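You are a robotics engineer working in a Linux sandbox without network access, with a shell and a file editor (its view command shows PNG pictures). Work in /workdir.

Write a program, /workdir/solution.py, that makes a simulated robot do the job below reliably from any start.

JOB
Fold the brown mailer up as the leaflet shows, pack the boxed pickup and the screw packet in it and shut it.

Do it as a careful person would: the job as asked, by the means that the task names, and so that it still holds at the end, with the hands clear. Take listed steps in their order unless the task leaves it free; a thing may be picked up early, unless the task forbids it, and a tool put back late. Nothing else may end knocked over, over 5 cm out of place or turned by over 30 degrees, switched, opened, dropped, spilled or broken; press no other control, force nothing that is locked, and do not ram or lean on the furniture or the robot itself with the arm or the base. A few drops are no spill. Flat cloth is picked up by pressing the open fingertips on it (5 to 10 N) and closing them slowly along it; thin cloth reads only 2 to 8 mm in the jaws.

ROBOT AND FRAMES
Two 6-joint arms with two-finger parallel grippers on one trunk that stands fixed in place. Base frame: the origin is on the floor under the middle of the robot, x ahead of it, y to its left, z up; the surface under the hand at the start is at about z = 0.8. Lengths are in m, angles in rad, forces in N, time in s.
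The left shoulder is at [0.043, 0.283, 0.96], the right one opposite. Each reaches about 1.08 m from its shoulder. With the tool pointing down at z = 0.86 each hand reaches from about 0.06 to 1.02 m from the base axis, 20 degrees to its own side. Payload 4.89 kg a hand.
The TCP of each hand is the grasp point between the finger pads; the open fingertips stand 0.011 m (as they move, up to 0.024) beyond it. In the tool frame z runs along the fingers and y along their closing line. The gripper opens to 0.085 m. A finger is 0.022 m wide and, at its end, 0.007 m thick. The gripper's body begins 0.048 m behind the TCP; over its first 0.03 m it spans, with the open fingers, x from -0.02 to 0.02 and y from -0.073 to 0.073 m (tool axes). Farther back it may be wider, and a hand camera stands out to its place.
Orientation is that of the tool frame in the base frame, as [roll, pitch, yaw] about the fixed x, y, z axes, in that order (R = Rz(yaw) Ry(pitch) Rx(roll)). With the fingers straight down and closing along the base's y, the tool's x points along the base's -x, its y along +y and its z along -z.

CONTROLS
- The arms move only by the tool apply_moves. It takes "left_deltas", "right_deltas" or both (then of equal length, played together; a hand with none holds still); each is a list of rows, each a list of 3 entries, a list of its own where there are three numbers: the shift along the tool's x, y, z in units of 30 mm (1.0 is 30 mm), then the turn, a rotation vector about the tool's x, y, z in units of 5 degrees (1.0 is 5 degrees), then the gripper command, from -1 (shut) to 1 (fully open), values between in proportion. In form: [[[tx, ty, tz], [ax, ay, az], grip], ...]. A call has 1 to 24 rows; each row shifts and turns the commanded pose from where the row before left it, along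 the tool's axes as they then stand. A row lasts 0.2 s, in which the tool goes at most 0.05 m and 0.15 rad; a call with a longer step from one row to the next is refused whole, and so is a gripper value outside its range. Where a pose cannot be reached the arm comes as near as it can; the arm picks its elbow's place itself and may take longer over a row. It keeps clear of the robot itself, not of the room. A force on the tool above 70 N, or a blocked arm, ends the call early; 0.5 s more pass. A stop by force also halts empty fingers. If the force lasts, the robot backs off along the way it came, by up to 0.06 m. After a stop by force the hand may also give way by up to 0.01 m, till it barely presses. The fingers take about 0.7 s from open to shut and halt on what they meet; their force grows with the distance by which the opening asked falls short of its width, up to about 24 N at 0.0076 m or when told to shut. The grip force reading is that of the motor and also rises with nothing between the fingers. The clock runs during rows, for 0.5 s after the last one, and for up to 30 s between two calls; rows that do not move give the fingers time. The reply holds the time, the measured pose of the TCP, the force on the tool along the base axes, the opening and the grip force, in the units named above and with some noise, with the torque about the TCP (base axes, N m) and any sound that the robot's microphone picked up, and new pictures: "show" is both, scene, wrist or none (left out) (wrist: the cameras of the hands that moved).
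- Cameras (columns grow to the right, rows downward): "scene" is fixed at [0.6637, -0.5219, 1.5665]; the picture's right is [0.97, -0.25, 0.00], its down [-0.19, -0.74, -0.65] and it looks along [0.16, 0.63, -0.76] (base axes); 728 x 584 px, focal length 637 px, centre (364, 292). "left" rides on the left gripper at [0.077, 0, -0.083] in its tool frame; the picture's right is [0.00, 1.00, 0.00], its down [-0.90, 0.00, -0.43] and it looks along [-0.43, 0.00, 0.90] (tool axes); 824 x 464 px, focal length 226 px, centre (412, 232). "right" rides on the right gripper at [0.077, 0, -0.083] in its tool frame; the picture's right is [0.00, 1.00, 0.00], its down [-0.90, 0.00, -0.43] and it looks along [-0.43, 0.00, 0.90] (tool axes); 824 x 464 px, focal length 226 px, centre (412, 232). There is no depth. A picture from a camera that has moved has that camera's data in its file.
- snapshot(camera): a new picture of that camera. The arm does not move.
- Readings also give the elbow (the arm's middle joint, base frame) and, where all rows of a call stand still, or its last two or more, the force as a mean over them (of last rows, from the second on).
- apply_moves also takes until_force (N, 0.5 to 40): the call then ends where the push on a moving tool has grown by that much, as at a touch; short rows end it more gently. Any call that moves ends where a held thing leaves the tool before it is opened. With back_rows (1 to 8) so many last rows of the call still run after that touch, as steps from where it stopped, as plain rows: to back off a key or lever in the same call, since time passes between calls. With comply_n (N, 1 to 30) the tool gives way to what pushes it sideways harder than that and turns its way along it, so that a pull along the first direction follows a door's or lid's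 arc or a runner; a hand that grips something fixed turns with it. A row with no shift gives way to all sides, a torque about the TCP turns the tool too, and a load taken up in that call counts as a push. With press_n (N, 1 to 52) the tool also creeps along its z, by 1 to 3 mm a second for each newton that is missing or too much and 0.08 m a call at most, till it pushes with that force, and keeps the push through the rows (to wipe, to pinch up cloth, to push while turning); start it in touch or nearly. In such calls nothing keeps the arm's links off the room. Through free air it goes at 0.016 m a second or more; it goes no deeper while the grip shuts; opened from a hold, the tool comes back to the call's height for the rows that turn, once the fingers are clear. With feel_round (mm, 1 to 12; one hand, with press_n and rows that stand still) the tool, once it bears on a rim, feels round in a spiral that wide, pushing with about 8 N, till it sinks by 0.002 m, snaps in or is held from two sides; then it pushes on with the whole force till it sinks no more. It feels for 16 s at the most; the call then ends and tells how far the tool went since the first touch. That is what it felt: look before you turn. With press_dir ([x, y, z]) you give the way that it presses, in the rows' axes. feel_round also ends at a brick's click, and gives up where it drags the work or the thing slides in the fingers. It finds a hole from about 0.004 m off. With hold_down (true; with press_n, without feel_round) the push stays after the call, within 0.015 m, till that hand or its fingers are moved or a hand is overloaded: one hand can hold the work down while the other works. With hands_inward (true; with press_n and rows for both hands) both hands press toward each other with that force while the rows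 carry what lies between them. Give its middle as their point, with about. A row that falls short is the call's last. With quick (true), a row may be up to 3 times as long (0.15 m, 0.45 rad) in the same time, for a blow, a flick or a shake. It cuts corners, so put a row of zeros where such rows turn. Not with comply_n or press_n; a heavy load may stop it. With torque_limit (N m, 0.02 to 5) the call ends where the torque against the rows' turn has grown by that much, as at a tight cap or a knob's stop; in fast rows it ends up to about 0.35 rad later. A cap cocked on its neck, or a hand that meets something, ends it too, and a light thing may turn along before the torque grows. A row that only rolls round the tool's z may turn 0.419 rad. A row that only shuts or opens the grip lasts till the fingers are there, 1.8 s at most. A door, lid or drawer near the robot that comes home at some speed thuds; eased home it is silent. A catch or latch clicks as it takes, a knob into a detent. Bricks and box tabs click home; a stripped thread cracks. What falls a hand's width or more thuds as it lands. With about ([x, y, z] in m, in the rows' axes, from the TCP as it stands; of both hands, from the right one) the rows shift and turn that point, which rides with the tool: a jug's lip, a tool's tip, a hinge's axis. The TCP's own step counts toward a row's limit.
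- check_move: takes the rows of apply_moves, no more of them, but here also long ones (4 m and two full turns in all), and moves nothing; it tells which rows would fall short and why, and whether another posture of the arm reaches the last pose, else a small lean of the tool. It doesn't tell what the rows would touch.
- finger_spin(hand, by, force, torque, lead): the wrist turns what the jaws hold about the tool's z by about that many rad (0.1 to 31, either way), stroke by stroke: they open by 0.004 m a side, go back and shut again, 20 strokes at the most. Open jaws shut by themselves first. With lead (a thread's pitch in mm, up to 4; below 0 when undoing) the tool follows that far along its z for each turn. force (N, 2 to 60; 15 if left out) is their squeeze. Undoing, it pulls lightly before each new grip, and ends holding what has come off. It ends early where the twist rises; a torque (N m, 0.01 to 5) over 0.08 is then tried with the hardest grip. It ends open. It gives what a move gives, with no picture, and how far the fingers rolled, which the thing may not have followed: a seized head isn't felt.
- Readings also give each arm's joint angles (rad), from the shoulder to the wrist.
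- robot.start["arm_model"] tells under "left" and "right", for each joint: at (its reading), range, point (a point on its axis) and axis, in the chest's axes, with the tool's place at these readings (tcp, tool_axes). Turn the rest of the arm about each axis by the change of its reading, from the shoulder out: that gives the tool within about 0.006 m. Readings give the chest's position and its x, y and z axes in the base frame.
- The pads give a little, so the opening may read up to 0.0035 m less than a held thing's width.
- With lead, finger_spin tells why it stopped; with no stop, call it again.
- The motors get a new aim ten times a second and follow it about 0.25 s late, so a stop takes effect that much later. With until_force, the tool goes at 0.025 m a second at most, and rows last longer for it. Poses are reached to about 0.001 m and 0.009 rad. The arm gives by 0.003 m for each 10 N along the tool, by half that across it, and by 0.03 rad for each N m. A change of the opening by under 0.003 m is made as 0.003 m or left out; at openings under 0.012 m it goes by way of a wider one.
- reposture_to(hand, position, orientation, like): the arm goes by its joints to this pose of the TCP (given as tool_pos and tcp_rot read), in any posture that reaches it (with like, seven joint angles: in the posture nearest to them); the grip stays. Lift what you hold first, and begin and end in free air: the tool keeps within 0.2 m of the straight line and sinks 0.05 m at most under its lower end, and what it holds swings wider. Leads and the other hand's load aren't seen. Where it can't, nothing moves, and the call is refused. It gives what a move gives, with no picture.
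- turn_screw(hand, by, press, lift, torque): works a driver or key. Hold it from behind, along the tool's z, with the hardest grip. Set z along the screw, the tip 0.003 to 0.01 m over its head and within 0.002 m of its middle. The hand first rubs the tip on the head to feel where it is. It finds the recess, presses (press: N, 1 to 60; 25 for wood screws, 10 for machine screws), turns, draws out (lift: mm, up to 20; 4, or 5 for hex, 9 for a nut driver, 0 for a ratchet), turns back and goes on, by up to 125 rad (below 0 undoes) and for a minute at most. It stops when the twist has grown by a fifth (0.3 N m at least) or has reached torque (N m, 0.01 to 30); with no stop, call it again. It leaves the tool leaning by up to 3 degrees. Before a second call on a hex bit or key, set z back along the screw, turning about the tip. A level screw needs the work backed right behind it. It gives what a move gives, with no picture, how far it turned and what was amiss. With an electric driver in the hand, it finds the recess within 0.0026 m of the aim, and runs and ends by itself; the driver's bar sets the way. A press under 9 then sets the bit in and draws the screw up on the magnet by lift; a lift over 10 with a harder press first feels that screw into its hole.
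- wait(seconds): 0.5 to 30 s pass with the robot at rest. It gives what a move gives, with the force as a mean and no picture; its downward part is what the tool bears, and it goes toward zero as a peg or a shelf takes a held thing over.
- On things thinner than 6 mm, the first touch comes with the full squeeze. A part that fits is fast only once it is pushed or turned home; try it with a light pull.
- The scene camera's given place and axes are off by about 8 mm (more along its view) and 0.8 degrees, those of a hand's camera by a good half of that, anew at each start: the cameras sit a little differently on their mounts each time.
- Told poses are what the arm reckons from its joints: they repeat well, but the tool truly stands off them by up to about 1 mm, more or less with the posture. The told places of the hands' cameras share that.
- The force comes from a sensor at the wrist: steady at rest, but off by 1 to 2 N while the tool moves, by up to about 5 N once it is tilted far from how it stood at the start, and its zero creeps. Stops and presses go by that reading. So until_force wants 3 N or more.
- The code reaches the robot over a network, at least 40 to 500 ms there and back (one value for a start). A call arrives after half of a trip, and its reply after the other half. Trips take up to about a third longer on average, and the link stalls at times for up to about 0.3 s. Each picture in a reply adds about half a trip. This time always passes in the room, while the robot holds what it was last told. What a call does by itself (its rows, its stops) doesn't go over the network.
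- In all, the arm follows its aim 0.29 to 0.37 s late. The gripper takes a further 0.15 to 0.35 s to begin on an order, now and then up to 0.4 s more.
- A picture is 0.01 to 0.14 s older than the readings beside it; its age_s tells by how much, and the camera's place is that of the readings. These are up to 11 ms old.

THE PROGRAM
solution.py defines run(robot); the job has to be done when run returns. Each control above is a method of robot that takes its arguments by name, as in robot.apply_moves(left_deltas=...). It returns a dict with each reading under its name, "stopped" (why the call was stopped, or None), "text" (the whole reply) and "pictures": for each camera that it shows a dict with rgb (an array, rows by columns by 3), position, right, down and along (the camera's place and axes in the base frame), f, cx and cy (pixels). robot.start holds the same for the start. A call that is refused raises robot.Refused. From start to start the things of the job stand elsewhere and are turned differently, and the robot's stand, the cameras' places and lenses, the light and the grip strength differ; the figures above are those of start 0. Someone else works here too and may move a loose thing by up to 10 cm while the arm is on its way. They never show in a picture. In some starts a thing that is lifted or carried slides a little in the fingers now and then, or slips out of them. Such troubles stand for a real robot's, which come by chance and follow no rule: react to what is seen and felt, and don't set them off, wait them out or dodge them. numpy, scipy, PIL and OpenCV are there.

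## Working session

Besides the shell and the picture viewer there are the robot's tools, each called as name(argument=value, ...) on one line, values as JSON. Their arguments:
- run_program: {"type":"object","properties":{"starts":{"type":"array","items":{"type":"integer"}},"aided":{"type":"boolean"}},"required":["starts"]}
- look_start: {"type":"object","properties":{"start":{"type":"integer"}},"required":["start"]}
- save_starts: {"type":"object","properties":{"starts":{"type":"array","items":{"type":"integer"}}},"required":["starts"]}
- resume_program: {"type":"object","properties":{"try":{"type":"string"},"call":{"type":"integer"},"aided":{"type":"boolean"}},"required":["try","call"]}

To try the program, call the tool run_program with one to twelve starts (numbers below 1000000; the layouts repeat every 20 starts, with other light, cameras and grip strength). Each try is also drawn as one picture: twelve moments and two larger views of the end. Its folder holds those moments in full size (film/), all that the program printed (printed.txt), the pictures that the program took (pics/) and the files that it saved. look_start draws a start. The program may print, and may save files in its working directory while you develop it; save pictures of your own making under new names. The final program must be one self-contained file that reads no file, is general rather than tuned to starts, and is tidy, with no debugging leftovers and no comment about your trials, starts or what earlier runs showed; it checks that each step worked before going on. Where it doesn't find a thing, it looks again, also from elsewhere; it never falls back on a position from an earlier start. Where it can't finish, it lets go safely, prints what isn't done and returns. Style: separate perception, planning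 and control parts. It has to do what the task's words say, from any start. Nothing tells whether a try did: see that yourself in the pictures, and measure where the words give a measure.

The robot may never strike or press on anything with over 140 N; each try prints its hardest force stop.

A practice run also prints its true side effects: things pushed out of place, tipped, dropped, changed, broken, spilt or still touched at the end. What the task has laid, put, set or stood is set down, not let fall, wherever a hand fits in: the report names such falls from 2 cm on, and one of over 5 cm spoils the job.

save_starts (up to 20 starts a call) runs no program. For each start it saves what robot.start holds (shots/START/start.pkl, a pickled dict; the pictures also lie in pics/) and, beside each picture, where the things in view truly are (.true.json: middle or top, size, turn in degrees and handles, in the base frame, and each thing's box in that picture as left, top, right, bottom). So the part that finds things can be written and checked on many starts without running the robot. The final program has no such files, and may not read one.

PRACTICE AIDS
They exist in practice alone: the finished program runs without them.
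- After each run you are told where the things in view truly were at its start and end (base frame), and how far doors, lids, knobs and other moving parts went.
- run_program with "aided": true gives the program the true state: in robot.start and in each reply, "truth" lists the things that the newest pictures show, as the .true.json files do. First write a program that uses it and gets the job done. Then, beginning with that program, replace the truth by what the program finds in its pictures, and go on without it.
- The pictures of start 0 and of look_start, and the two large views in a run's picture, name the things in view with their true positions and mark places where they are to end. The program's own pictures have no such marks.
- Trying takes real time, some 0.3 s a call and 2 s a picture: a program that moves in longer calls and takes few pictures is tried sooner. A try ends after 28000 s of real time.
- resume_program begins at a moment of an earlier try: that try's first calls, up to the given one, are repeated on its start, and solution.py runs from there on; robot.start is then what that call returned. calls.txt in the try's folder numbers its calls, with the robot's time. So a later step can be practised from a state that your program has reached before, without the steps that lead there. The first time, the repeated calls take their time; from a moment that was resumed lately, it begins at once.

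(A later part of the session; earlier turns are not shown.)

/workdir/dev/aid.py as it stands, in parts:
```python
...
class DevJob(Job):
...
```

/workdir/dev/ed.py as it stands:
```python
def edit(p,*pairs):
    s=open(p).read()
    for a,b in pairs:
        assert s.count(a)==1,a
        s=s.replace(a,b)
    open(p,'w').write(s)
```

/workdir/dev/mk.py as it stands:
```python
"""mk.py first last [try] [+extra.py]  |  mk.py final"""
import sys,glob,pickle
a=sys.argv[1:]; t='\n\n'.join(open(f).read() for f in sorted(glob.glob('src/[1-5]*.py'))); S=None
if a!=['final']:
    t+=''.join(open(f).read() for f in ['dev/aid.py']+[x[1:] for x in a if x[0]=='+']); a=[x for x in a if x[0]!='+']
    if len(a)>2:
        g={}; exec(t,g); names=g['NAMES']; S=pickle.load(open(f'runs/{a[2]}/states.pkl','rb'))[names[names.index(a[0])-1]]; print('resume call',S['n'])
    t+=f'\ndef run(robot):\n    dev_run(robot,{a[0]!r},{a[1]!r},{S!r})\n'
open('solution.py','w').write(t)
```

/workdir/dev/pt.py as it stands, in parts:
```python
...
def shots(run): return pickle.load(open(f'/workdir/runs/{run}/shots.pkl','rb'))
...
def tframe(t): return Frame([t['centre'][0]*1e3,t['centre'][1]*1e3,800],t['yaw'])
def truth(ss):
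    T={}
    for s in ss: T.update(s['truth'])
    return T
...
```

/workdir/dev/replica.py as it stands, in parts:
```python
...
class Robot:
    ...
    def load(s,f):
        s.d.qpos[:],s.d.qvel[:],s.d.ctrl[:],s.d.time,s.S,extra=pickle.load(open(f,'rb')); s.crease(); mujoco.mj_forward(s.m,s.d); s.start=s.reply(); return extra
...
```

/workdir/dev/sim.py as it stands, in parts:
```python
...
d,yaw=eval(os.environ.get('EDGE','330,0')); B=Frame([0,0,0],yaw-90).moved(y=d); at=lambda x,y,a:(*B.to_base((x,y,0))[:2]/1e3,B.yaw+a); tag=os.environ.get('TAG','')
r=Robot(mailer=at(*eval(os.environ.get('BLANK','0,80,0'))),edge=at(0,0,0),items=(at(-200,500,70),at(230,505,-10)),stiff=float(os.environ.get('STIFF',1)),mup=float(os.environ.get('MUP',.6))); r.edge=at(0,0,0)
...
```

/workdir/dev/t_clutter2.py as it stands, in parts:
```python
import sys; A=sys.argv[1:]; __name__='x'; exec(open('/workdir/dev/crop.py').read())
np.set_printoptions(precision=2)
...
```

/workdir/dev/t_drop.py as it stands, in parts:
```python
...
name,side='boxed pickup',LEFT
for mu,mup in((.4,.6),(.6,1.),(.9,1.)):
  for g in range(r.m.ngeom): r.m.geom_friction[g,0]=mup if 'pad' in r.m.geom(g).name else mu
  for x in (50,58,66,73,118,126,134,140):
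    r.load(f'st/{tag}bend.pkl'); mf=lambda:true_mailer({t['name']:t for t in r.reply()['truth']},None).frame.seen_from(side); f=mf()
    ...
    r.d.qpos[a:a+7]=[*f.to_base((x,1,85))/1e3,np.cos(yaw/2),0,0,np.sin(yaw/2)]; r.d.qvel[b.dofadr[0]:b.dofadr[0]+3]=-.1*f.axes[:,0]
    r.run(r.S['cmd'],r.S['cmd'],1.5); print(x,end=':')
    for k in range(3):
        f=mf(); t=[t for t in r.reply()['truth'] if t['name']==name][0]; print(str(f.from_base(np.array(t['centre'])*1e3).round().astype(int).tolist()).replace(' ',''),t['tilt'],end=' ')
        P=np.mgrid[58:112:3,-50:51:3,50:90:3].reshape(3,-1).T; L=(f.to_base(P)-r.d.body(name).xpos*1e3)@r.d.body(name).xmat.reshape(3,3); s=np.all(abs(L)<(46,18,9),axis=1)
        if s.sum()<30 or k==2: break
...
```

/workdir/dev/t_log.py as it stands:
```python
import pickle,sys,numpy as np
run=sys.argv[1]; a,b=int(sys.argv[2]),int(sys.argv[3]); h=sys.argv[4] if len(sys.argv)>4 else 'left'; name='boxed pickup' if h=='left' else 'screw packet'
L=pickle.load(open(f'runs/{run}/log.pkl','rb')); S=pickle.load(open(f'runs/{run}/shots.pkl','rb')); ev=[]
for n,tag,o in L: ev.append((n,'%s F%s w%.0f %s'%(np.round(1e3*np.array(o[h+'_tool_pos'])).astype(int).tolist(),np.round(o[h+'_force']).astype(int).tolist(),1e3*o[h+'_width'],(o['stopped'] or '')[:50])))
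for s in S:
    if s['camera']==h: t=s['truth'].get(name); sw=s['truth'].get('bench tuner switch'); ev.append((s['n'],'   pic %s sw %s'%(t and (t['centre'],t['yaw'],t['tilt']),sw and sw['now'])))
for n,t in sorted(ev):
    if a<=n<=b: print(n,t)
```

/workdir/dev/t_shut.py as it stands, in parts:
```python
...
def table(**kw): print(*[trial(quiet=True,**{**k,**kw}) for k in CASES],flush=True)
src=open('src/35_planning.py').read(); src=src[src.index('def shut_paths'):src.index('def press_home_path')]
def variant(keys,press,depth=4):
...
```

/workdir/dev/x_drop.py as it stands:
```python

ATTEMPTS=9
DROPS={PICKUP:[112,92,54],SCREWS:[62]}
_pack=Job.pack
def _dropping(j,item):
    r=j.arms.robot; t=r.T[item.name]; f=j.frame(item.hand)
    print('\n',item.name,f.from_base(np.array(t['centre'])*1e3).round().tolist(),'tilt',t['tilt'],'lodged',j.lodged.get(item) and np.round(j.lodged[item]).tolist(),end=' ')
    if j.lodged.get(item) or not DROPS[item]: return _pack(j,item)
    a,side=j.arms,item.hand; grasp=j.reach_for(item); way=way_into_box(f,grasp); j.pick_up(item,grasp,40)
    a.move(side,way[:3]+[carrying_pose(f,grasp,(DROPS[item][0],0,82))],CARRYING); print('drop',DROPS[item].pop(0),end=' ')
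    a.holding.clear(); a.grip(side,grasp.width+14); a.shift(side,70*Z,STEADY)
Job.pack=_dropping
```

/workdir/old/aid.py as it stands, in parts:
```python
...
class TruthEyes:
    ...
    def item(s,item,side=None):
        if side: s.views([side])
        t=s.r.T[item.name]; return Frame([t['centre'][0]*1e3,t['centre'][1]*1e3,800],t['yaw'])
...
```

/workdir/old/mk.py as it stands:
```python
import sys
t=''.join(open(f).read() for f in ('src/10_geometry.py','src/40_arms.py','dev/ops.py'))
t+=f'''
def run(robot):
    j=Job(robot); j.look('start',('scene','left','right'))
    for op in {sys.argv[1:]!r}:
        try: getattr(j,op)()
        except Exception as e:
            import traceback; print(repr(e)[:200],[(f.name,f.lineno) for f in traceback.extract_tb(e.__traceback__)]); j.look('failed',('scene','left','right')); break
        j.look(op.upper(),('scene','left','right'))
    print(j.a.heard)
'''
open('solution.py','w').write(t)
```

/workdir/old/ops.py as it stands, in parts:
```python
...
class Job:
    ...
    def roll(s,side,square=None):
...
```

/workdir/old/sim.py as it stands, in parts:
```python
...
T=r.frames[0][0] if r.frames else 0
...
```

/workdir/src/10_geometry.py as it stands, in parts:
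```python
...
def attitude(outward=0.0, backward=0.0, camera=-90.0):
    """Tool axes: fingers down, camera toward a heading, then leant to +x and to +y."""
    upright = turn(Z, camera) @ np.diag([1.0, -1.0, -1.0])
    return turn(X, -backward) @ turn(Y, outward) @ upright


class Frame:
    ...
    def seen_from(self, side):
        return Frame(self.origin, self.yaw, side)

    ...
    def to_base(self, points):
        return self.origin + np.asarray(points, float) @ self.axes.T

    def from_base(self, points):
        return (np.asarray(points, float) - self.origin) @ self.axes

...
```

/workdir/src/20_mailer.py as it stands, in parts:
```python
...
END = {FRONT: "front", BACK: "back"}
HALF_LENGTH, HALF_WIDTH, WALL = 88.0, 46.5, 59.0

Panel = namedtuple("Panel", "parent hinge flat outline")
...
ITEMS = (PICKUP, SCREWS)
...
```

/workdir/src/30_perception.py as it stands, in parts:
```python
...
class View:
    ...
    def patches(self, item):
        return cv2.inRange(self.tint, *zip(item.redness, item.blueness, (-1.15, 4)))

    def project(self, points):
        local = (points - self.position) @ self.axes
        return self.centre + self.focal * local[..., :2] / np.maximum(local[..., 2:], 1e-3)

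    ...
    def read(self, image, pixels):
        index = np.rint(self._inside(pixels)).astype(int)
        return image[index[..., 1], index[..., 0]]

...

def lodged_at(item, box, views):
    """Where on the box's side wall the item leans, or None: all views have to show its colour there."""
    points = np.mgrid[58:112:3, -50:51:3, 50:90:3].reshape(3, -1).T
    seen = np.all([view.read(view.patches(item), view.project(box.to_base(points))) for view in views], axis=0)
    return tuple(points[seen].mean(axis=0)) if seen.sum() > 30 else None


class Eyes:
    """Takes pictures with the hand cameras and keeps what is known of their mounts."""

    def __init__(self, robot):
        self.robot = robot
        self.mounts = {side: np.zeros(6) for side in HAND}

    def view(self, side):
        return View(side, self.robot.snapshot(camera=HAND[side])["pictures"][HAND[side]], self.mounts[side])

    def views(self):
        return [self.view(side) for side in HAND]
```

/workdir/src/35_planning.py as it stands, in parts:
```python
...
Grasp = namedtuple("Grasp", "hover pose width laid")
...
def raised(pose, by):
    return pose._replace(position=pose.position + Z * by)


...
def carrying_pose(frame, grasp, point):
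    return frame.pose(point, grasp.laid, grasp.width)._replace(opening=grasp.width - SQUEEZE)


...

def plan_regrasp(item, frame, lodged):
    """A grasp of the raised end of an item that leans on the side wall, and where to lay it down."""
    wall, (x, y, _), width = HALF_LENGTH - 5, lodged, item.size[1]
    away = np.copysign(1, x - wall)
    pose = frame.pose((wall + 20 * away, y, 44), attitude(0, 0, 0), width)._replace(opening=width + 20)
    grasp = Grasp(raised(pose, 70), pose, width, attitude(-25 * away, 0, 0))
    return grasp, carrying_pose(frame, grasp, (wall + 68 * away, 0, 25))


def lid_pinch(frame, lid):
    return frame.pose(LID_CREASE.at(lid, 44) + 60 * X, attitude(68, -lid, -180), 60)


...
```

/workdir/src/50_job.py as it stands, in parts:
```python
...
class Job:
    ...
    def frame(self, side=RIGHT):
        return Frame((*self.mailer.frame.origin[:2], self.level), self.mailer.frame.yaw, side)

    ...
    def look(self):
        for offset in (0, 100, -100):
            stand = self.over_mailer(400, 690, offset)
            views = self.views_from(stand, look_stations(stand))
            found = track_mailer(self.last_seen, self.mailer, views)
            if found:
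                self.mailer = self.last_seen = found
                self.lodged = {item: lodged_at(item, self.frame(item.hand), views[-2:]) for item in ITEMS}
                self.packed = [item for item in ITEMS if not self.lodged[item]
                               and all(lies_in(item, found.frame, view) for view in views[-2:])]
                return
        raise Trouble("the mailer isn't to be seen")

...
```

resume_program(try="072_start72008", call=365, aided=true)

```text
start 72008: the program ran to its end; ended at 1423 s after 150 calls; force stops 0; side effects: none; picture: runs/074_start72008/film.png
truly, at the start (base frame, m): brown mailer middle [0.621, -0.18, 0.801], turned -65.0 degrees; boxed pickup middle [0.813, 0.12, 0.809], turned -96.0 degrees; brown mailer inside top [0.625, -0.178, 0.803], turned -65.0 degrees; screw packet middle [0.787, -0.29, 0.808], turned -101.0 degrees; brown mailer left inner wall middle [0.543, -0.015, 0.801], turned to -0.0 degrees (shut 90.0, open 0.0); brown mailer right front ear middle [0.599, -0.307, 0.801], turned to -0.0 degrees (shut 90.0, open 0.0); brown mailer left wall top middle [0.557, -0.044, 0.801], turned to -0.0 degrees (shut 90.0, open 0.0); brown mailer left back ear middle [0.644, -0.053, 0.801], turned to 0.0 degrees (shut 90.0, open 0.0); brown mailer front wall middle [0.553, -0.212, 0.801], turned to -0.0 degrees (shut 90.0, open 0.0); brown mailer left outer wall middle [0.571, -0.073, 0.801], turned to -0.0 degrees (shut 90.0, open 0.0); brown mailer left lid wing middle [0.715, -0.027, 0.801], turned to 0.0 degrees (shut 90.0, open 0.0); brown mailer right outer wall middle [0.671, -0.287, 0.801], turned to -0.0 degrees (shut 90.0, open 0.0); brown mailer right wall top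 middle [0.685, -0.317, 0.801], turned to -0.0 degrees (shut 90.0, open 0.0); brown mailer right inner wall middle [0.699, -0.346, 0.801], turned to -0.0 degrees (shut 90.0, open 0.0); brown mailer left front ear middle [0.509, -0.117, 0.801], turned to -0.0 degrees (shut 90.0, open 0.0); felt polishing block middle [0.578, -0.541, 0.818], turned -96.0 degrees
truly, at the end (base frame, m): brown mailer middle [0.514, -0.004, 0.801], turned -92.0 degrees; boxed pickup middle [0.519, 0.121, 0.846], turned 113.0 degrees; brown mailer inside top [0.518, -0.004, 0.803], turned -92.0 degrees; screw packet middle [0.787, -0.29, 0.808], turned -101.0 degrees; brown mailer right lid wing middle [0.581, -0.104, 0.899], turned to 0.3 degrees (shut 90.0, open 0.0); brown mailer left lid wing middle [0.588, 0.092, 0.898], turned to -1.4 degrees (shut 90.0, open 0.0); brown mailer left wall top middle [0.517, 0.081, 0.86], turned to 90.8 degrees (shut 90.0, open 0.0); brown mailer right wall top middle [0.512, -0.089, 0.861], turned to 89.9 degrees (shut 90.0, open 0.0); brown mailer tuck flap middle [0.622, -0.007, 0.959], turned to -1.4 degrees (shut 90.0, open 0.0); brown mailer left back ear middle [0.544, 0.08, 0.83], turned to 89.4 degrees (shut 90.0, open 0.0); brown mailer left outer wall middle [0.517, 0.085, 0.831], turned to 89.5 degrees (shut 90.0, open 0.0); brown mailer right back ear middle [0.538, -0.09, 0.83], turned to 89.4 degrees (shut 90.0, open 0.0); brown mailer left inner wall middle [0.517, 0.077, 0.832], turned to 88.5 degrees (shut 90.0, open 0.0); brown mailer right outer wall middle [0.512, -0.092, 0.831], turned to 89.5 degrees (shut 90.0, open 0.0); brown mailer right inner wall middle [0.512, -0.085, 0.832], turned to 89.4 degrees (shut 90.0, open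 0.0); brown mailer left front ear middle [0.49, 0.082, 0.83], turned to 89.4 degrees (shut 90.0, open 0.0)
truly, parts that move: brown mailer left inner wall turns from 90 (shut) to 0 (open) degrees: -0 at the start, -0 to 88.7 on the way, 88.5 at the end; brown mailer right front ear turns from 90 (shut) to 0 (open) degrees: -0 at the start, -0 to 89.4 on the way, 89.4 at the end; brown mailer left wall top turns from 90 (shut) to 0 (open) degrees: -0 at the start, -0 to 90.8 on the way, 90.8 at the end; brown mailer left back ear turns from 90 (shut) to 0 (open) degrees: 0 at the start, 0 to 89.4 on the way, 89.4 at the end; brown mailer front wall turns from 90 (shut) to 0 (open) degrees: -0 at the start, -0 to 89.6 on the way, 89.6 at the end; brown mailer left outer wall turns from 90 (shut) to 0 (open) degrees: -0 at the start, -0 to 89.5 on the way, 89.5 at the end; brown mailer left lid wing turns from 90 (shut) to 0 (open) degrees: 0 at the start, -1.4 to 0 on the way, -1.4 at the end; brown mailer right outer wall turns from 90 (shut) to 0 (open) degrees: -0 at the start, -0 to 89.5 on the way, 89.5 at the end

 boxed pickup [129.0, 298.0, 9.0] tilt 0 lodged None drop 112 pack1 #402; 
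 boxed pickup [118.0, 12.0, 42.0] tilt 50 lodged [99.0, 12.0, 67.0] pack1 #417; 
 boxed pickup [166.0, -4.0, 9.0] tilt 0 lodged None drop 92 pack1 #443; 
 boxed pickup [124.0, 5.0, 46.0] tilt 90 lodged [105.0, 7.0, 64.0] While trying to pack the boxed pickup: the boxed pickup isn't between the fingers
pack1 #455; 
 boxed pickup [124.0, 4.0, 46.0] tilt 90 lodged [105.0, 5.0, 64.0] While trying to pack the boxed pickup: the boxed pickup isn't between the fingers
pack1 #467; 
 boxed pickup [125.0, 3.0, 46.0] tilt 90 lodged [105.0, 5.0, 64.0] While trying to pack the boxed pickup: the boxed pickup isn't between the fingers
pack1 #479; 
 boxed pickup [126.0, 2.0, 46.0] tilt 90 lodged [105.0, 4.0, 64.0] While trying to pack the boxed pickup: the boxed pickup isn't between the fingers
pack1 #491; 
 boxed pickup [126.0, 2.0, 46.0] tilt 90 lodged [105.0, 4.0, 64.0] While trying to pack the boxed pickup: the boxed pickup isn't between the fingers
pack1 #503; 
 boxed pickup [126.0, 1.0, 46.0] tilt 90 lodged [106.0, 3.0, 64.0] While trying to pack the boxed pickup: the boxed pickup isn't between the fingers
pack1 #515; FAILED pack1 Trouble('9 attempts to pack the boxed pickup failed') [('carry_out', 1555)] []
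```

```bash
cd /workdir
python3 - <<'E'
exec(open('dev/ed.py').read())
s=open('src/30_perception.py').read()
edit('src/30_perception.py',
(s[s.index('def lodged_at'):s.index('class Eyes')],'''def raised_end(item, box, views):
    """The top of an item that leans on the side wall or stands on end, or None; all views show its colour there."""
    points = np.mgrid[-70:260:3, -60:61:3, 50:93:3].reshape(3, -1).T
    points = points[(points[:, 2] > 76) | (abs(points[:, 0] - WALL_TOP) < 26)]
    seen = np.all([view.read(view.patches(item), view.project(box.to_base(points))) for view in views], axis=0)
    return tuple(points[seen].mean(axis=0)) if seen.sum() > 30 else None


'''))
edit('src/20_mailer.py',('HALF_LENGTH, HALF_WIDTH, WALL = 88.0, 46.5, 59.0','HALF_LENGTH, HALF_WIDTH, WALL = 88.0, 46.5, 59.0\nWALL_TOP = HALF_LENGTH - 5'))
s=open('src/35_planning.py').read()
edit('src/35_planning.py',
(s[s.index('def plan_regrasp'):s.index('def lid_pinch(')],'''def plan_regrasp(item, frame, end):
    """A grasp of an item's raised end, clear of the side wall, and the pose in which to lay it down."""
    away, width = np.copysign(1, end[0] - WALL_TOP), item.size[1]
    point = WALL_TOP + away * max(abs(end[0] - WALL_TOP), 20), end[1], max(end[2] - 24, 44)
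    pose = frame.pose(point, attitude(0, 0, 0), width)._replace(opening=width + 20)
    grasp = Grasp(raised(pose, 70), pose, width, attitude(-35 * away, 0, 0))
    return grasp, carrying_pose(frame, grasp, (190 if away > 0 else 10, 0, 25))


'''))
edit('src/50_job.py',('lodged_at(item,','raised_end(item,'))
edit('dev/t_drop.py',("P=np.mgrid[58:112:3,-50:51:3,50:90:3].reshape(3,-1).T;","P=np.mgrid[-70:260:3,-60:61:3,50:93:3].reshape(3,-1).T; P=P[(P[:,2]>76)|(abs(P[:,0]-83)<26)];"),
("(50,58,66,73,118,126,134,140)","(58,66,73,118,134,-20,-64,-102,-130)"),(",(.9,1.))",")"),
("    r.run(r.S['cmd'],r.S['cmd'],1.5)","    if x<0: r.d.qpos[a:a+7]=[*f.to_base((-x,3,50))/1e3,*np.roll(Rotation.from_euler('yz',[90,f.yaw+15],degrees=True).as_quat(),1)]; r.d.qvel[:]=0\n    r.run(r.S['cmd'],r.S['cmd'],1.5)"))
E
TAG=c python3 dev/t_drop.py
cat > dev/t_end.py <<'E'
import sys; A=sys.argv[1:]; __name__='x'; exec(open('/workdir/dev/crop.py').read())
P=np.mgrid[-70:260:3,-60:61:3,50:93:3].reshape(3,-1).T; P=P[(P[:,2]>76)|(abs(P[:,0]-83)<26)]
for run in A:
    S=[s for s in shots(run) if s['tag'].startswith('after pack')]; print(run,end=': ')
    for k in range(0,len(S),4):
        V=[view(s,s['mounts']) for s in S[k+2:k+4]]; T=truth(S[k:k+4])
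        for it in ITEMS:
            if it.name not in T: continue
            f=tframe(T['brown mailer']).seen_from(it.hand); c=f.from_base(np.array(T[it.name]['centre'])*1e3)
            if c[1]>100: continue
            s=np.all([v.read(v.patches(it),v.project(f.to_base(P))) for v in V],axis=0); print(it.name[0],c.round(),T[it.name]['tilt'],'n',s.sum(),P[s].mean(0).round() if s.any() else '',end=' | ')
    print()
E
python3 dev/t_end.py 074_start72008 073_start72008 051_start0 051_start18
```

```text
58:[49,1,42] 45 > L+coupler~lid 2 L-coupler~front wall 2 L-follower~front wall 1 [-1,-1,12] 0 | 66:[55,4,44] 51 > L+coupler~lid 2 L+follower~lid 1 L-coupler~front wall 2 L-follower~front wall 1 [6,-1,12] 0 | 73:[62,1,47] 59 > L+coupler~lid 3 L-coupler~front wall 1 L-follower~front wall 1 [15,-1,12] 0 | 118:[113,-2,43] 56 > [195,0,9] 0 | 134:[127,2,38] 43 > L+coupler~left lid wing 0 [210,0,9] 0 | -20:[20,3,49] 89 > [29,-3,12] 0 | -64:[64,3,49] 89 > [25,0,12] 0 | -102:[103,3,46] 90 > [161,0,9] 179 | -130:[130,3,46] 89 > [155,2,9] 179 | 
58:[50,-2,43] 46 > L+coupler~lid 2 L-coupler~front wall 1 L-follower~front wall 1 [1,0,12] 0 | 66:[57,1,45] 52 > L+coupler~lid 3 L-follower~front wall 1 [10,-1,12] 0 | 73:[46,2,50] 86 > [31,0,12] 0 | 118:[112,-2,44] 58 > [189,0,9] 0 | 134:[127,1,38] 43 > L+coupler~left lid wing 0 [208,0,9] 0 | -20:[20,3,49] 89 > [29,-7,12] 0 | -64:[64,3,49] 89 > [33,0,12] 0 | -102:[103,3,46] 90 > [162,0,9] 179 | -130:[130,3,46] 89 > [155,2,9] 179 | 
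074_start72008: b [117.  14.  42.] 50 n 500 [97. 13. 68.] | b [166.  -3.   9.] 0 n 0  | b [124.   6.  46.] 90 n 695 [115.   7.  77.] | b [124.   5.  46.] 90 n 695 [115.   5.  77.] | b [124.   4.  46.] 90 n 700 [116.   4.  77.] | b [125.   3.  46.] 90 n 686 [116.   4.  77.] | b [125.   3.  46.] 90 n 688 [116.   3.  77.] | b [125.   2.  46.] 90 n 683 [117.   2.  77.] | b [125.   1.  46.] 90 n 691 [117.   1.  77.] | 
073_start72008: b [178.  -0.   9.] 0 n 0  | b [-0. -1. 12.] 0 n 0  | b [-0. -1. 12.] 0 n 0  | s [ 2.  0. 29.] 0 n 0  | 
051_start0: b [-0. -1. 12.] 0 n 0  | b [-0. -1. 12.] 0 n 0  | s [ 1.  1. 29.] 0 n 0  | 
051_start18: b [-1. -2. 12.] 0 n 0  | b [-1. -2. 12.] 0 n 0  | s [-0. -1. 29.] 0 n 0  | 
```

```bash
cd /workdir && sed 's/P\[:,2\]>76/P[:,2]>70/' dev/t_end.py > /tmp/t_end2.py && python3 /tmp/t_end2.py $(ls runs | grep -E "^(051|046)") | cut -c1-150
python3 - <<'E'
import pickle,numpy as np
D=pickle.load(open('runs/072_start72008/states.pkl','rb')); D['bend']['n']=443; pickle.dump(D,open('runs/074_start72008/states.pkl','wb'))
E
sed -i 's/DROPS={PICKUP:\[112,92,54\],SCREWS:\[62\]}/DROPS={PICKUP:[54],SCREWS:[62]}/' dev/x_drop.py
cat >> dev/x_drop.py <<'E'
_restore=DevJob.restore
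def _again(j,S): _restore(j,S); j.look()
DevJob.restore=_again
E
sed -i 's/^ATTEMPTS=9/ATTEMPTS=5/' dev/x_drop.py; python3 dev/mk.py pack1 shut 074_start72008 +dev/x_drop.py
```

```text
046_start15: 
046_start17: b [-0. -5. 12.] 0 n 0  | b [-0. -5. 12.] 0 n 0  | s [-2. -0. 29.] 0 n 0  | 
046_start7: b [ 0. -2. 12.] 0 n 0  | b [ 0. -2. 12.] 0 n 0  | s [ 1. -0. 29.] 0 n 0  | 
046_start9: b [-2. -3. 12.] 0 n 0  | b [-2. -3. 12.] 0 n 0  | s [ 1. -1. 29.] 0 n 0  | 
051_start0: b [-0. -1. 12.] 0 n 0  | b [-0. -1. 12.] 0 n 0  | s [ 1.  1. 29.] 0 n 0  | 
051_start10: b [ 1. -3. 12.] 0 n 0  | b [ 1. -2. 12.] 0 n 0  | s [ 0.  0. 29.] 0 n 0  | 
051_start11: b [-0. -1. 12.] 0 n 0  | b [-0. -1. 12.] 0 n 0  | s [ 2. -2. 29.] 0 n 0  | 
051_start16: b [ 2. -2. 12.] 0 n 0  | b [ 2. -2. 12.] 0 n 0  | s [-1. -2. 29.] 0 n 0  | 
051_start18: b [-1. -2. 12.] 0 n 0  | b [-1. -2. 12.] 0 n 0  | s [-0. -1. 29.] 0 n 0  | 
051_start2: b [ 2. -2. 12.] 0 n 0  | b [ 2. -2. 12.] 0 n 0  | s [ 1. -0. 29.] 0 n 0  | 
051_start4: b [-0. -2. 12.] 0 n 0  | b [-0. -2. 12.] 0 n 0  | s [ 1. -1. 29.] 0 n 0  | 
051_start6: b [ 1. -1. 12.] 0 n 0  | b [ 1. -1. 12.] 0 n 0  | s [ 0.  1. 29.] 0 n 0  | 
resume call 443
```

resume_program(try="074_start72008", call=443, aided=true)

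```text
start 72008: the program ran to its end; ended at 1541 s after 126 calls; force stops 0; side effects: none; picture: runs/075_start72008/film.png
truly, at the start (base frame, m): brown mailer middle [0.621, -0.18, 0.801], turned -65.0 degrees; boxed pickup middle [0.813, 0.12, 0.809], turned -96.0 degrees; brown mailer inside top [0.625, -0.178, 0.803], turned -65.0 degrees; screw packet middle [0.787, -0.29, 0.808], turned -101.0 degrees; brown mailer left inner wall middle [0.543, -0.015, 0.801], turned to -0.0 degrees (shut 90.0, open 0.0); brown mailer right front ear middle [0.599, -0.307, 0.801], turned to -0.0 degrees (shut 90.0, open 0.0); brown mailer left wall top middle [0.557, -0.044, 0.801], turned to -0.0 degrees (shut 90.0, open 0.0); brown mailer left back ear middle [0.644, -0.053, 0.801], turned to 0.0 degrees (shut 90.0, open 0.0); brown mailer front wall middle [0.553, -0.212, 0.801], turned to -0.0 degrees (shut 90.0, open 0.0); brown mailer left outer wall middle [0.571, -0.073, 0.801], turned to -0.0 degrees (shut 90.0, open 0.0); brown mailer left lid wing middle [0.715, -0.027, 0.801], turned to 0.0 degrees (shut 90.0, open 0.0); brown mailer right outer wall middle [0.671, -0.287, 0.801], turned to -0.0 degrees (shut 90.0, open 0.0); brown mailer right wall top middle [0.685, -0.317, 0.801], turned to -0.0 degrees (shut 90.0, open 0.0); brown mailer right inner wall middle [0.699, -0.346, 0.801], turned to -0.0 degrees (shut 90.0, open 0.0); brown mailer left front ear middle [0.509, -0.117, 0.801], turned to -0.0 degrees (shut 90.0, open 0.0); felt polishing block middle [0.578, -0.541, 0.818], turned -96.0 degrees
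truly, at the end (base frame, m): brown mailer middle [0.515, -0.003, 0.801], turned -92.0 degrees; boxed pickup middle [0.514, -0.006, 0.812], turned -91.0 degrees; brown mailer inside top [0.519, -0.003, 0.803], turned -92.0 degrees; screw packet middle [0.508, -0.061, 0.848], turned -92.0 degrees; brown mailer right lid wing middle [0.582, -0.104, 0.899], turned to 0.3 degrees (shut 90.0, open 0.0); brown mailer left lid wing middle [0.589, 0.093, 0.898], turned to -1.4 degrees (shut 90.0, open 0.0); brown mailer left wall top middle [0.518, 0.082, 0.86], turned to 90.8 degrees (shut 90.0, open 0.0); brown mailer right wall top middle [0.512, -0.088, 0.861], turned to 89.9 degrees (shut 90.0, open 0.0); brown mailer tuck flap middle [0.622, -0.007, 0.959], turned to -1.4 degrees (shut 90.0, open 0.0); brown mailer left back ear middle [0.545, 0.081, 0.83], turned to 89.4 degrees (shut 90.0, open 0.0); brown mailer left outer wall middle [0.518, 0.085, 0.831], turned to 89.5 degrees (shut 90.0, open 0.0); brown mailer right back ear middle [0.539, -0.089, 0.83], turned to 89.4 degrees (shut 90.0, open 0.0); brown mailer right outer wall middle [0.512, -0.092, 0.831], turned to 89.5 degrees (shut 90.0, open 0.0); brown mailer left inner wall middle [0.518, 0.078, 0.832], turned to 88.5 degrees (shut 90.0, open 0.0); brown mailer right inner wall middle [0.513, -0.085, 0.832], turned to 89.4 degrees (shut 90.0, open 0.0); brown mailer left front ear middle [0.492, 0.083, 0.829], turned to 89.4 degrees (shut 90.0, open 0.0)
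truly, parts that move: brown mailer left inner wall turns from 90 (shut) to 0 (open) degrees: -0 at the start, -0 to 88.7 on the way, 88.5 at the end; brown mailer right front ear turns from 90 (shut) to 0 (open) degrees: -0 at the start, -0 to 89.4 on the way, 89.4 at the end; brown mailer left wall top turns from 90 (shut) to 0 (open) degrees: -0 at the start, -0 to 90.8 on the way, 90.8 at the end; brown mailer left back ear turns from 90 (shut) to 0 (open) degrees: 0 at the start, 0 to 89.4 on the way, 89.4 at the end; brown mailer front wall turns from 90 (shut) to 0 (open) degrees: -0 at the start, -0 to 89.8 on the way, 89.8 at the end; brown mailer left outer wall turns from 90 (shut) to 0 (open) degrees: -0 at the start, -0 to 89.5 on the way, 89.5 at the end; brown mailer left lid wing turns from 90 (shut) to 0 (open) degrees: 0 at the start, -1.4 to 0 on the way, -1.4 at the end; brown mailer right outer wall turns from 90 (shut) to 0 (open) degrees: -0 at the start, -0 to 89.5 on the way, 89.5 at the end
 #449 d(3 2 -1); 
 boxed pickup [125.0, 5.0, 46.0] tilt 90 lodged [116.0, 6.0, 77.0] pack1 #464; 
 boxed pickup [170.0, -4.0, 9.0] tilt 0 lodged None drop 54 pack1 #490; 
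 boxed pickup [46.0, -1.0, 41.0] tilt 43 lodged [72.0, -5.0, 61.0] pack1 #505; 
 screw packet [275.0, 284.0, 8.0] tilt 0 lodged None drop 62 pack2 #525; 
 screw packet [58.0, -4.0, 48.0] tilt 46 lodged [70.0, -6.0, 59.0] While trying to pack the screw packet: something is in the way to the screw packet
pack2 #536; 
 screw packet [58.0, -4.0, 48.0] tilt 46 lodged [70.0, -6.0, 59.0] While trying to pack the screw packet: something is in the way to the screw packet
pack2 #547; 
 screw packet [58.0, -4.0, 48.0] tilt 46 lodged [70.0, -6.0, 60.0] While trying to pack the screw packet: something is in the way to the screw packet
pack2 #558; 
 screw packet [58.0, -4.0, 48.0] tilt 46 lodged [70.0, -6.0, 59.0] While trying to pack the screw packet: something is in the way to the screw packet
pack2 #569; FAILED pack2 Trouble('5 attempts to pack the screw packet failed') [('carry_out', 1557)] []
```

```bash
cd /workdir && python3 dev/t_log.py 075_start72008 525 531 right; python3 dev/t_log.py 075_start72008 490 502 left;  python3 dev/t_log.py 075_start72008 449 461 left
```

```text
526 [506, -66, 937] F[0, 0, 0] w60 
527 [507, -66, 873] F[0, 0, 1] w60 stopped in row 12 (right hand): the force on the t
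528 [506, -66, 937] F[-1, 1, -1] w60 
529 [506, -66, 937] F[0, 1, -1] w60 
530 [506, -66, 1007] F[0, 0, 0] w60 
531 [478, -212, 1015] F[0, 1, 1] w0 
490    pic ([0.515, 0.043, 0.841], -93.0, 43) sw None
491 [512, 60, 937] F[0, 1, 1] w56 
492 [512, 60, 867] F[0, 1, 1] w56 
493 [512, 60, 867] F[0, 1, 1] w36 
494 [512, 60, 888] F[0, 1, -1] w36 
495 [515, 21, 883] F[1, 1, -1] w36 
496 [515, 20, 851] F[1, 1, 0] w36 stopped in row 16 (left hand): the force on the to
497 [515, 20, 853] F[1, 1, -1] w36 
498 [515, 20, 853] F[1, 1, 0] w41 
499 [515, 20, 913] F[2, 0, 0] w41 
500 [476, 202, 1016] F[2, 0, 1] w0 
502    pic ([0.514, -0.006, 0.812], -91.0, 0) sw None
449    pic ([0.524, 0.12, 0.846], -103.0, 90) sw None
450 [524, 112, 946] F[0, 1, 0] w56 
451 [525, 111, 876] F[0, 1, 1] w56 
452 [524, 111, 876] F[0, 1, 1] w38 
453 [524, 111, 898] F[0, 1, -1] w38 
454 [522, 173, 885] F[-1, 1, 0] w38 
455 [522, 173, 865] F[-2, 1, 2] w38 stopped in row 10 (left hand): the force on the to
456 [521, 173, 867] F[-2, 1, 0] w38 
457 [521, 173, 867] F[-2, 1, 1] w40 
458 [521, 173, 926] F[-2, 1, 1] w40 
459 [477, 201, 1015] F[1, 0, 0] w0 
461    pic ([0.517, 0.166, 0.809], -96.0, 0) sw None
```

```bash
cd /workdir && python3 - <<'E'
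exec(open('dev/ed.py').read())
s=open('src/35_planning.py').read()
edit('src/35_planning.py',
(s[s.index('def plan_regrasp'):s.index('def lid_pinch(')],'''def plan_regrasp(item, frame, end):
    """A grasp of an item's raised end, clear of the walls, and the pose in which to lay it down."""
    (x, y, z), width = end, item.size[1]
    if x < WALL_TOP:
        x, y, lean, goal = min(x, WALL_TOP - 21), np.clip(y, -3, 3), 35, 10
    else:
        x, lean, goal = max(x, WALL_TOP + 21), -35, 190
    pose = frame.pose((x, y, max(z - 24, 47)), attitude(0, 0, 0), width)._replace(opening=56)
    grasp = Grasp(raised(pose, 70), pose, width, attitude(lean, 0, 0))
    return grasp, carrying_pose(frame, grasp, (goal, 0, 25))


'''))
import pickle
D=pickle.load(open('runs/075_start72008/states.pkl','rb')); D['pack1'].update(n=525,measured=True); pickle.dump(D,open('runs/075_start72008/states.pkl','wb'))
E
sed -i 's/DROPS={PICKUP:\[54\],SCREWS:\[62\]}/DROPS={PICKUP:[],SCREWS:[]}/' dev/x_drop.py; python3 dev/mk.py pack2 shut 075_start72008 +dev/x_drop.py
```

```text
resume call 525
```

resume_program(try="075_start72008", call=525, aided=true)

```text
start 72008: the program ran to its end; ended at 1732 s after 105 calls; force stops 0; side effects: none; picture: runs/076_start72008/film.png
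truly, at the start (base frame, m): brown mailer middle [0.621, -0.18, 0.801], turned -65.0 degrees; boxed pickup middle [0.813, 0.12, 0.809], turned -96.0 degrees; brown mailer inside top [0.625, -0.178, 0.803], turned -65.0 degrees; screw packet middle [0.787, -0.29, 0.808], turned -101.0 degrees; brown mailer left inner wall middle [0.543, -0.015, 0.801], turned to -0.0 degrees (shut 90.0, open 0.0); brown mailer right front ear middle [0.599, -0.307, 0.801], turned to -0.0 degrees (shut 90.0, open 0.0); brown mailer left wall top middle [0.557, -0.044, 0.801], turned to -0.0 degrees (shut 90.0, open 0.0); brown mailer left back ear middle [0.644, -0.053, 0.801], turned to 0.0 degrees (shut 90.0, open 0.0); brown mailer front wall middle [0.553, -0.212, 0.801], turned to -0.0 degrees (shut 90.0, open 0.0); brown mailer left outer wall middle [0.571, -0.073, 0.801], turned to -0.0 degrees (shut 90.0, open 0.0); brown mailer left lid wing middle [0.715, -0.027, 0.801], turned to 0.0 degrees (shut 90.0, open 0.0); brown mailer right outer wall middle [0.671, -0.287, 0.801], turned to -0.0 degrees (shut 90.0, open 0.0); brown mailer right wall top middle [0.685, -0.317, 0.801], turned to -0.0 degrees (shut 90.0, open 0.0); brown mailer right inner wall middle [0.699, -0.346, 0.801], turned to -0.0 degrees (shut 90.0, open 0.0); brown mailer left front ear middle [0.509, -0.117, 0.801], turned to -0.0 degrees (shut 90.0, open 0.0); felt polishing block middle [0.578, -0.541, 0.818], turned -96.0 degrees
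truly, at the end (base frame, m): brown mailer left wall top middle [0.521, 0.077, 0.86], turned to 90.8 degrees (shut 90.0, open 0.0); brown mailer right wall top middle [0.513, -0.093, 0.861], turned to 89.8 degrees (shut 90.0, open 0.0); brown mailer left outer wall middle [0.521, 0.08, 0.831], turned to 89.5 degrees (shut 90.0, open 0.0); brown mailer left lid wing middle [0.522, 0.067, 0.837], turned to 94.0 degrees (shut 90.0, open 0.0); brown mailer right outer wall middle [0.513, -0.097, 0.831], turned to 89.5 degrees (shut 90.0, open 0.0); brown mailer left inner wall middle [0.521, 0.073, 0.832], turned to 88.5 degrees (shut 90.0, open 0.0); brown mailer right lid wing middle [0.516, -0.086, 0.837], turned to 89.3 degrees (shut 90.0, open 0.0); brown mailer right inner wall middle [0.514, -0.09, 0.832], turned to 89.5 degrees (shut 90.0, open 0.0); brown mailer lid middle [0.518, -0.008, 0.858], turned to 91.5 degrees (shut 90.0, open 0.0); brown mailer back wall middle [0.563, -0.01, 0.831], turned to 91.3 degrees (shut 90.0, open 0.0); brown mailer tuck flap middle [0.473, -0.006, 0.83], turned to 88.1 degrees (shut 90.0, open 0.0); brown mailer front wall middle [0.47, -0.006, 0.831], turned to 89.2 degrees (shut 90.0, open 0.0); felt polishing block middle [0.578, -0.541, 0.818], turned -96.0 degrees; mailer leaflet middle [0.955, -0.222, 0.943], turned -95.0 degrees; bench tuner switch middle [0.92, 0.143, 0.845], turned to -0.0 degrees (shut 0.0, open 50.0); open wax tin middle [0.737, -0.557, 0.81], turned -96.0 degrees
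truly, parts that move: brown mailer left inner wall turns from 90 (shut) to 0 (open) degrees: -0 at the start, -0 to 88.5 on the way, 88.5 at the end; brown mailer right front ear turns from 90 (shut) to 0 (open) degrees: -0 at the start, -0 to 89.4 on the way, 89.4 at the end; brown mailer left wall top turns from 90 (shut) to 0 (open) degrees: -0 at the start, -0 to 90.8 on the way, 90.8 at the end; brown mailer left back ear turns from 90 (shut) to 0 (open) degrees: 0 at the start, 0 to 89.4 on the way, 89.4 at the end; brown mailer front wall turns from 90 (shut) to 0 (open) degrees: -0 at the start, -0 to 89.7 on the way, 89.2 at the end; brown mailer left outer wall turns from 90 (shut) to 0 (open) degrees: -0 at the start, -0 to 89.5 on the way, 89.5 at the end; brown mailer left lid wing turns from 90 (shut) to 0 (open) degrees: 0 at the start, -1.4 to 167.4 on the way, 94 at the end; brown mailer right outer wall turns from 90 (shut) to 0 (open) degrees: -0 at the start, -0 to 89.5 on the way, 89.5 at the end
 #531; 
 screw packet [58.0, -4.0, 48.0] tilt 46 lodged [70.0, -6.0, 59.0] pack2 #546; wingR #565 d(3 -0 0) rlw=89; tuck #583 tf=76; wingL #605 llw=95; shut #619 l=89 tf=87; shut #630;
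```

```bash
cd /workdir && python3 dev/mk.py final && cp solution.py old/final_v5.py
awk 'length>120' solution.py; python3 -m pyflakes solution.py 2>&1 | head; python3 -c "import ast;ast.parse(open('solution.py').read())"; diff old/final_v4.py solution.py | grep -c '^[<>]'; sed -n '/    def draw_nearer(self/,/    def fold_wing/p;/    def carry_out/,$p' solution.py
```

```text
python3.13: No module named pyflakes
175
    def draw_nearer(self, item, place):
        path = draw_nearer_path(item, place, self.shoulders[item.hand])
        self.arms.move(item.hand, [drawn_back(path[0], 120)] * 3)
        if not self.arms.feel_way(item.hand, drawn_back(path[0], 15)):
            raise Trouble(f"something is in the way to the {item.name}")
        self.drag({item.hand: path}, 6)

    def reach_for(self, item):
        """Come down over an item in stages, by feel. One that is too far or hemmed in is drawn out first."""
        arms, side, shoulder = self.arms, item.hand, self.shoulders[item.hand]
        place, free = None, True
        for _ in range(7):
            if not place:
                place, clutter = self.find(item)
            grasp = plan_grasp(item, place, shoulder)
            at_the_back = self.frame().from_base(place.origin)[1] > 210
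            tight = at_the_back and (not free or hemmed_in(item, place, clutter, shoulder))
            if tight or not arms.reaches(side, raised(grasp.pose, 70)):
                self.draw_nearer(item, place)
                place, free = None, True
                continue
            arms.move(side, grasp.hover)
            for height, mm, degrees in ((40, 15, 10), (0, 6, 5)):
                aimed, place = place, self.spot(item, place)
                if not (place and place.alike(aimed, mm, degrees)):
                    break
                grasp = plan_grasp(item, place, shoulder)
                free = arms.feel_way(side, raised(grasp.pose, height))
                if not free:
                    place = None
                    break
            else:
                return grasp
            arms.move(side, grasp.hover)
        raise Trouble(f"the {item.name} can't be reached")

    def pick_up(self, item, grasp, height):
        arms, side = self.arms, item.hand
        arms.grip(side, grasp.width - SQUEEZE)
        if abs(arms.measured(side).opening - grasp.width) > 6:
            arms.grip(side, grasp.pose.opening)
            raise Trouble(f"the {item.name} isn't between the fingers")
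        arms.holding[side] = grasp
        arms.shift(side, height * Z, STEADY)

    def lay_flat(self, item):
        arms, side = self.arms, item.hand
        grasp, aside = plan_regrasp(item, self.frame(side), self.lodged[item])
        arms.move(side, [raised(grasp.hover, 50), grasp.hover])
        if not arms.feel_way(side, grasp.pose):
            raise Trouble(f"something is in the way to the {item.name}")
        self.pick_up(item, grasp, 22)
        arms.move(side, raised(aside, 40), SLOW)
        self.set_down(side, aside)

    def pack(self, item):
        """An item that has slipped and leans on a wall has to be laid flat first."""
        if self.lodged.get(item):
            self.lay_flat(item)
            return
        arms, side = self.arms, item.hand
        grasp = self.reach_for(item)
        way = way_into_box(self.frame(side), grasp)
        self.pick_up(item, grasp, 40)
        arms.move(side, way[:1], CARRYING)
        self.glance(-side)
        arms.move(side, way[1:-1], CARRYING)
        arms.move(side, raised(way[-1], 36), STEADY)
        self.set_down(side, way[-1])

    def fold_wing(self, side, dwell):
    def carry_out(self, step):
        knocks = 0
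        for _ in range(ATTEMPTS):
            if step.done():
                return
            try:
                step.do()
            except Trouble as trouble:
                knocks += KNOCK in str(trouble)
                if knocks > 1:
                    raise
                print(f"While trying to {step.name}: {trouble}")
                self.let_go()
            self.look()
        if not step.done():
            raise Trouble(f"{ATTEMPTS} attempts to {step.name} failed")


def run(robot):
    job, steps = Job(robot), []
    try:
        job.survey()
        steps = list(job.steps())
        while steps:
            job.carry_out(steps[0])
            del steps[0]
        print("The mailer is folded, packed and shut.")
    except (Trouble, robot.Refused) as trouble:
        job.let_go()
        print(f"Stopped: {trouble}. Not done: {', '.join(step.name for step in steps) or 'the whole job'}.")
```

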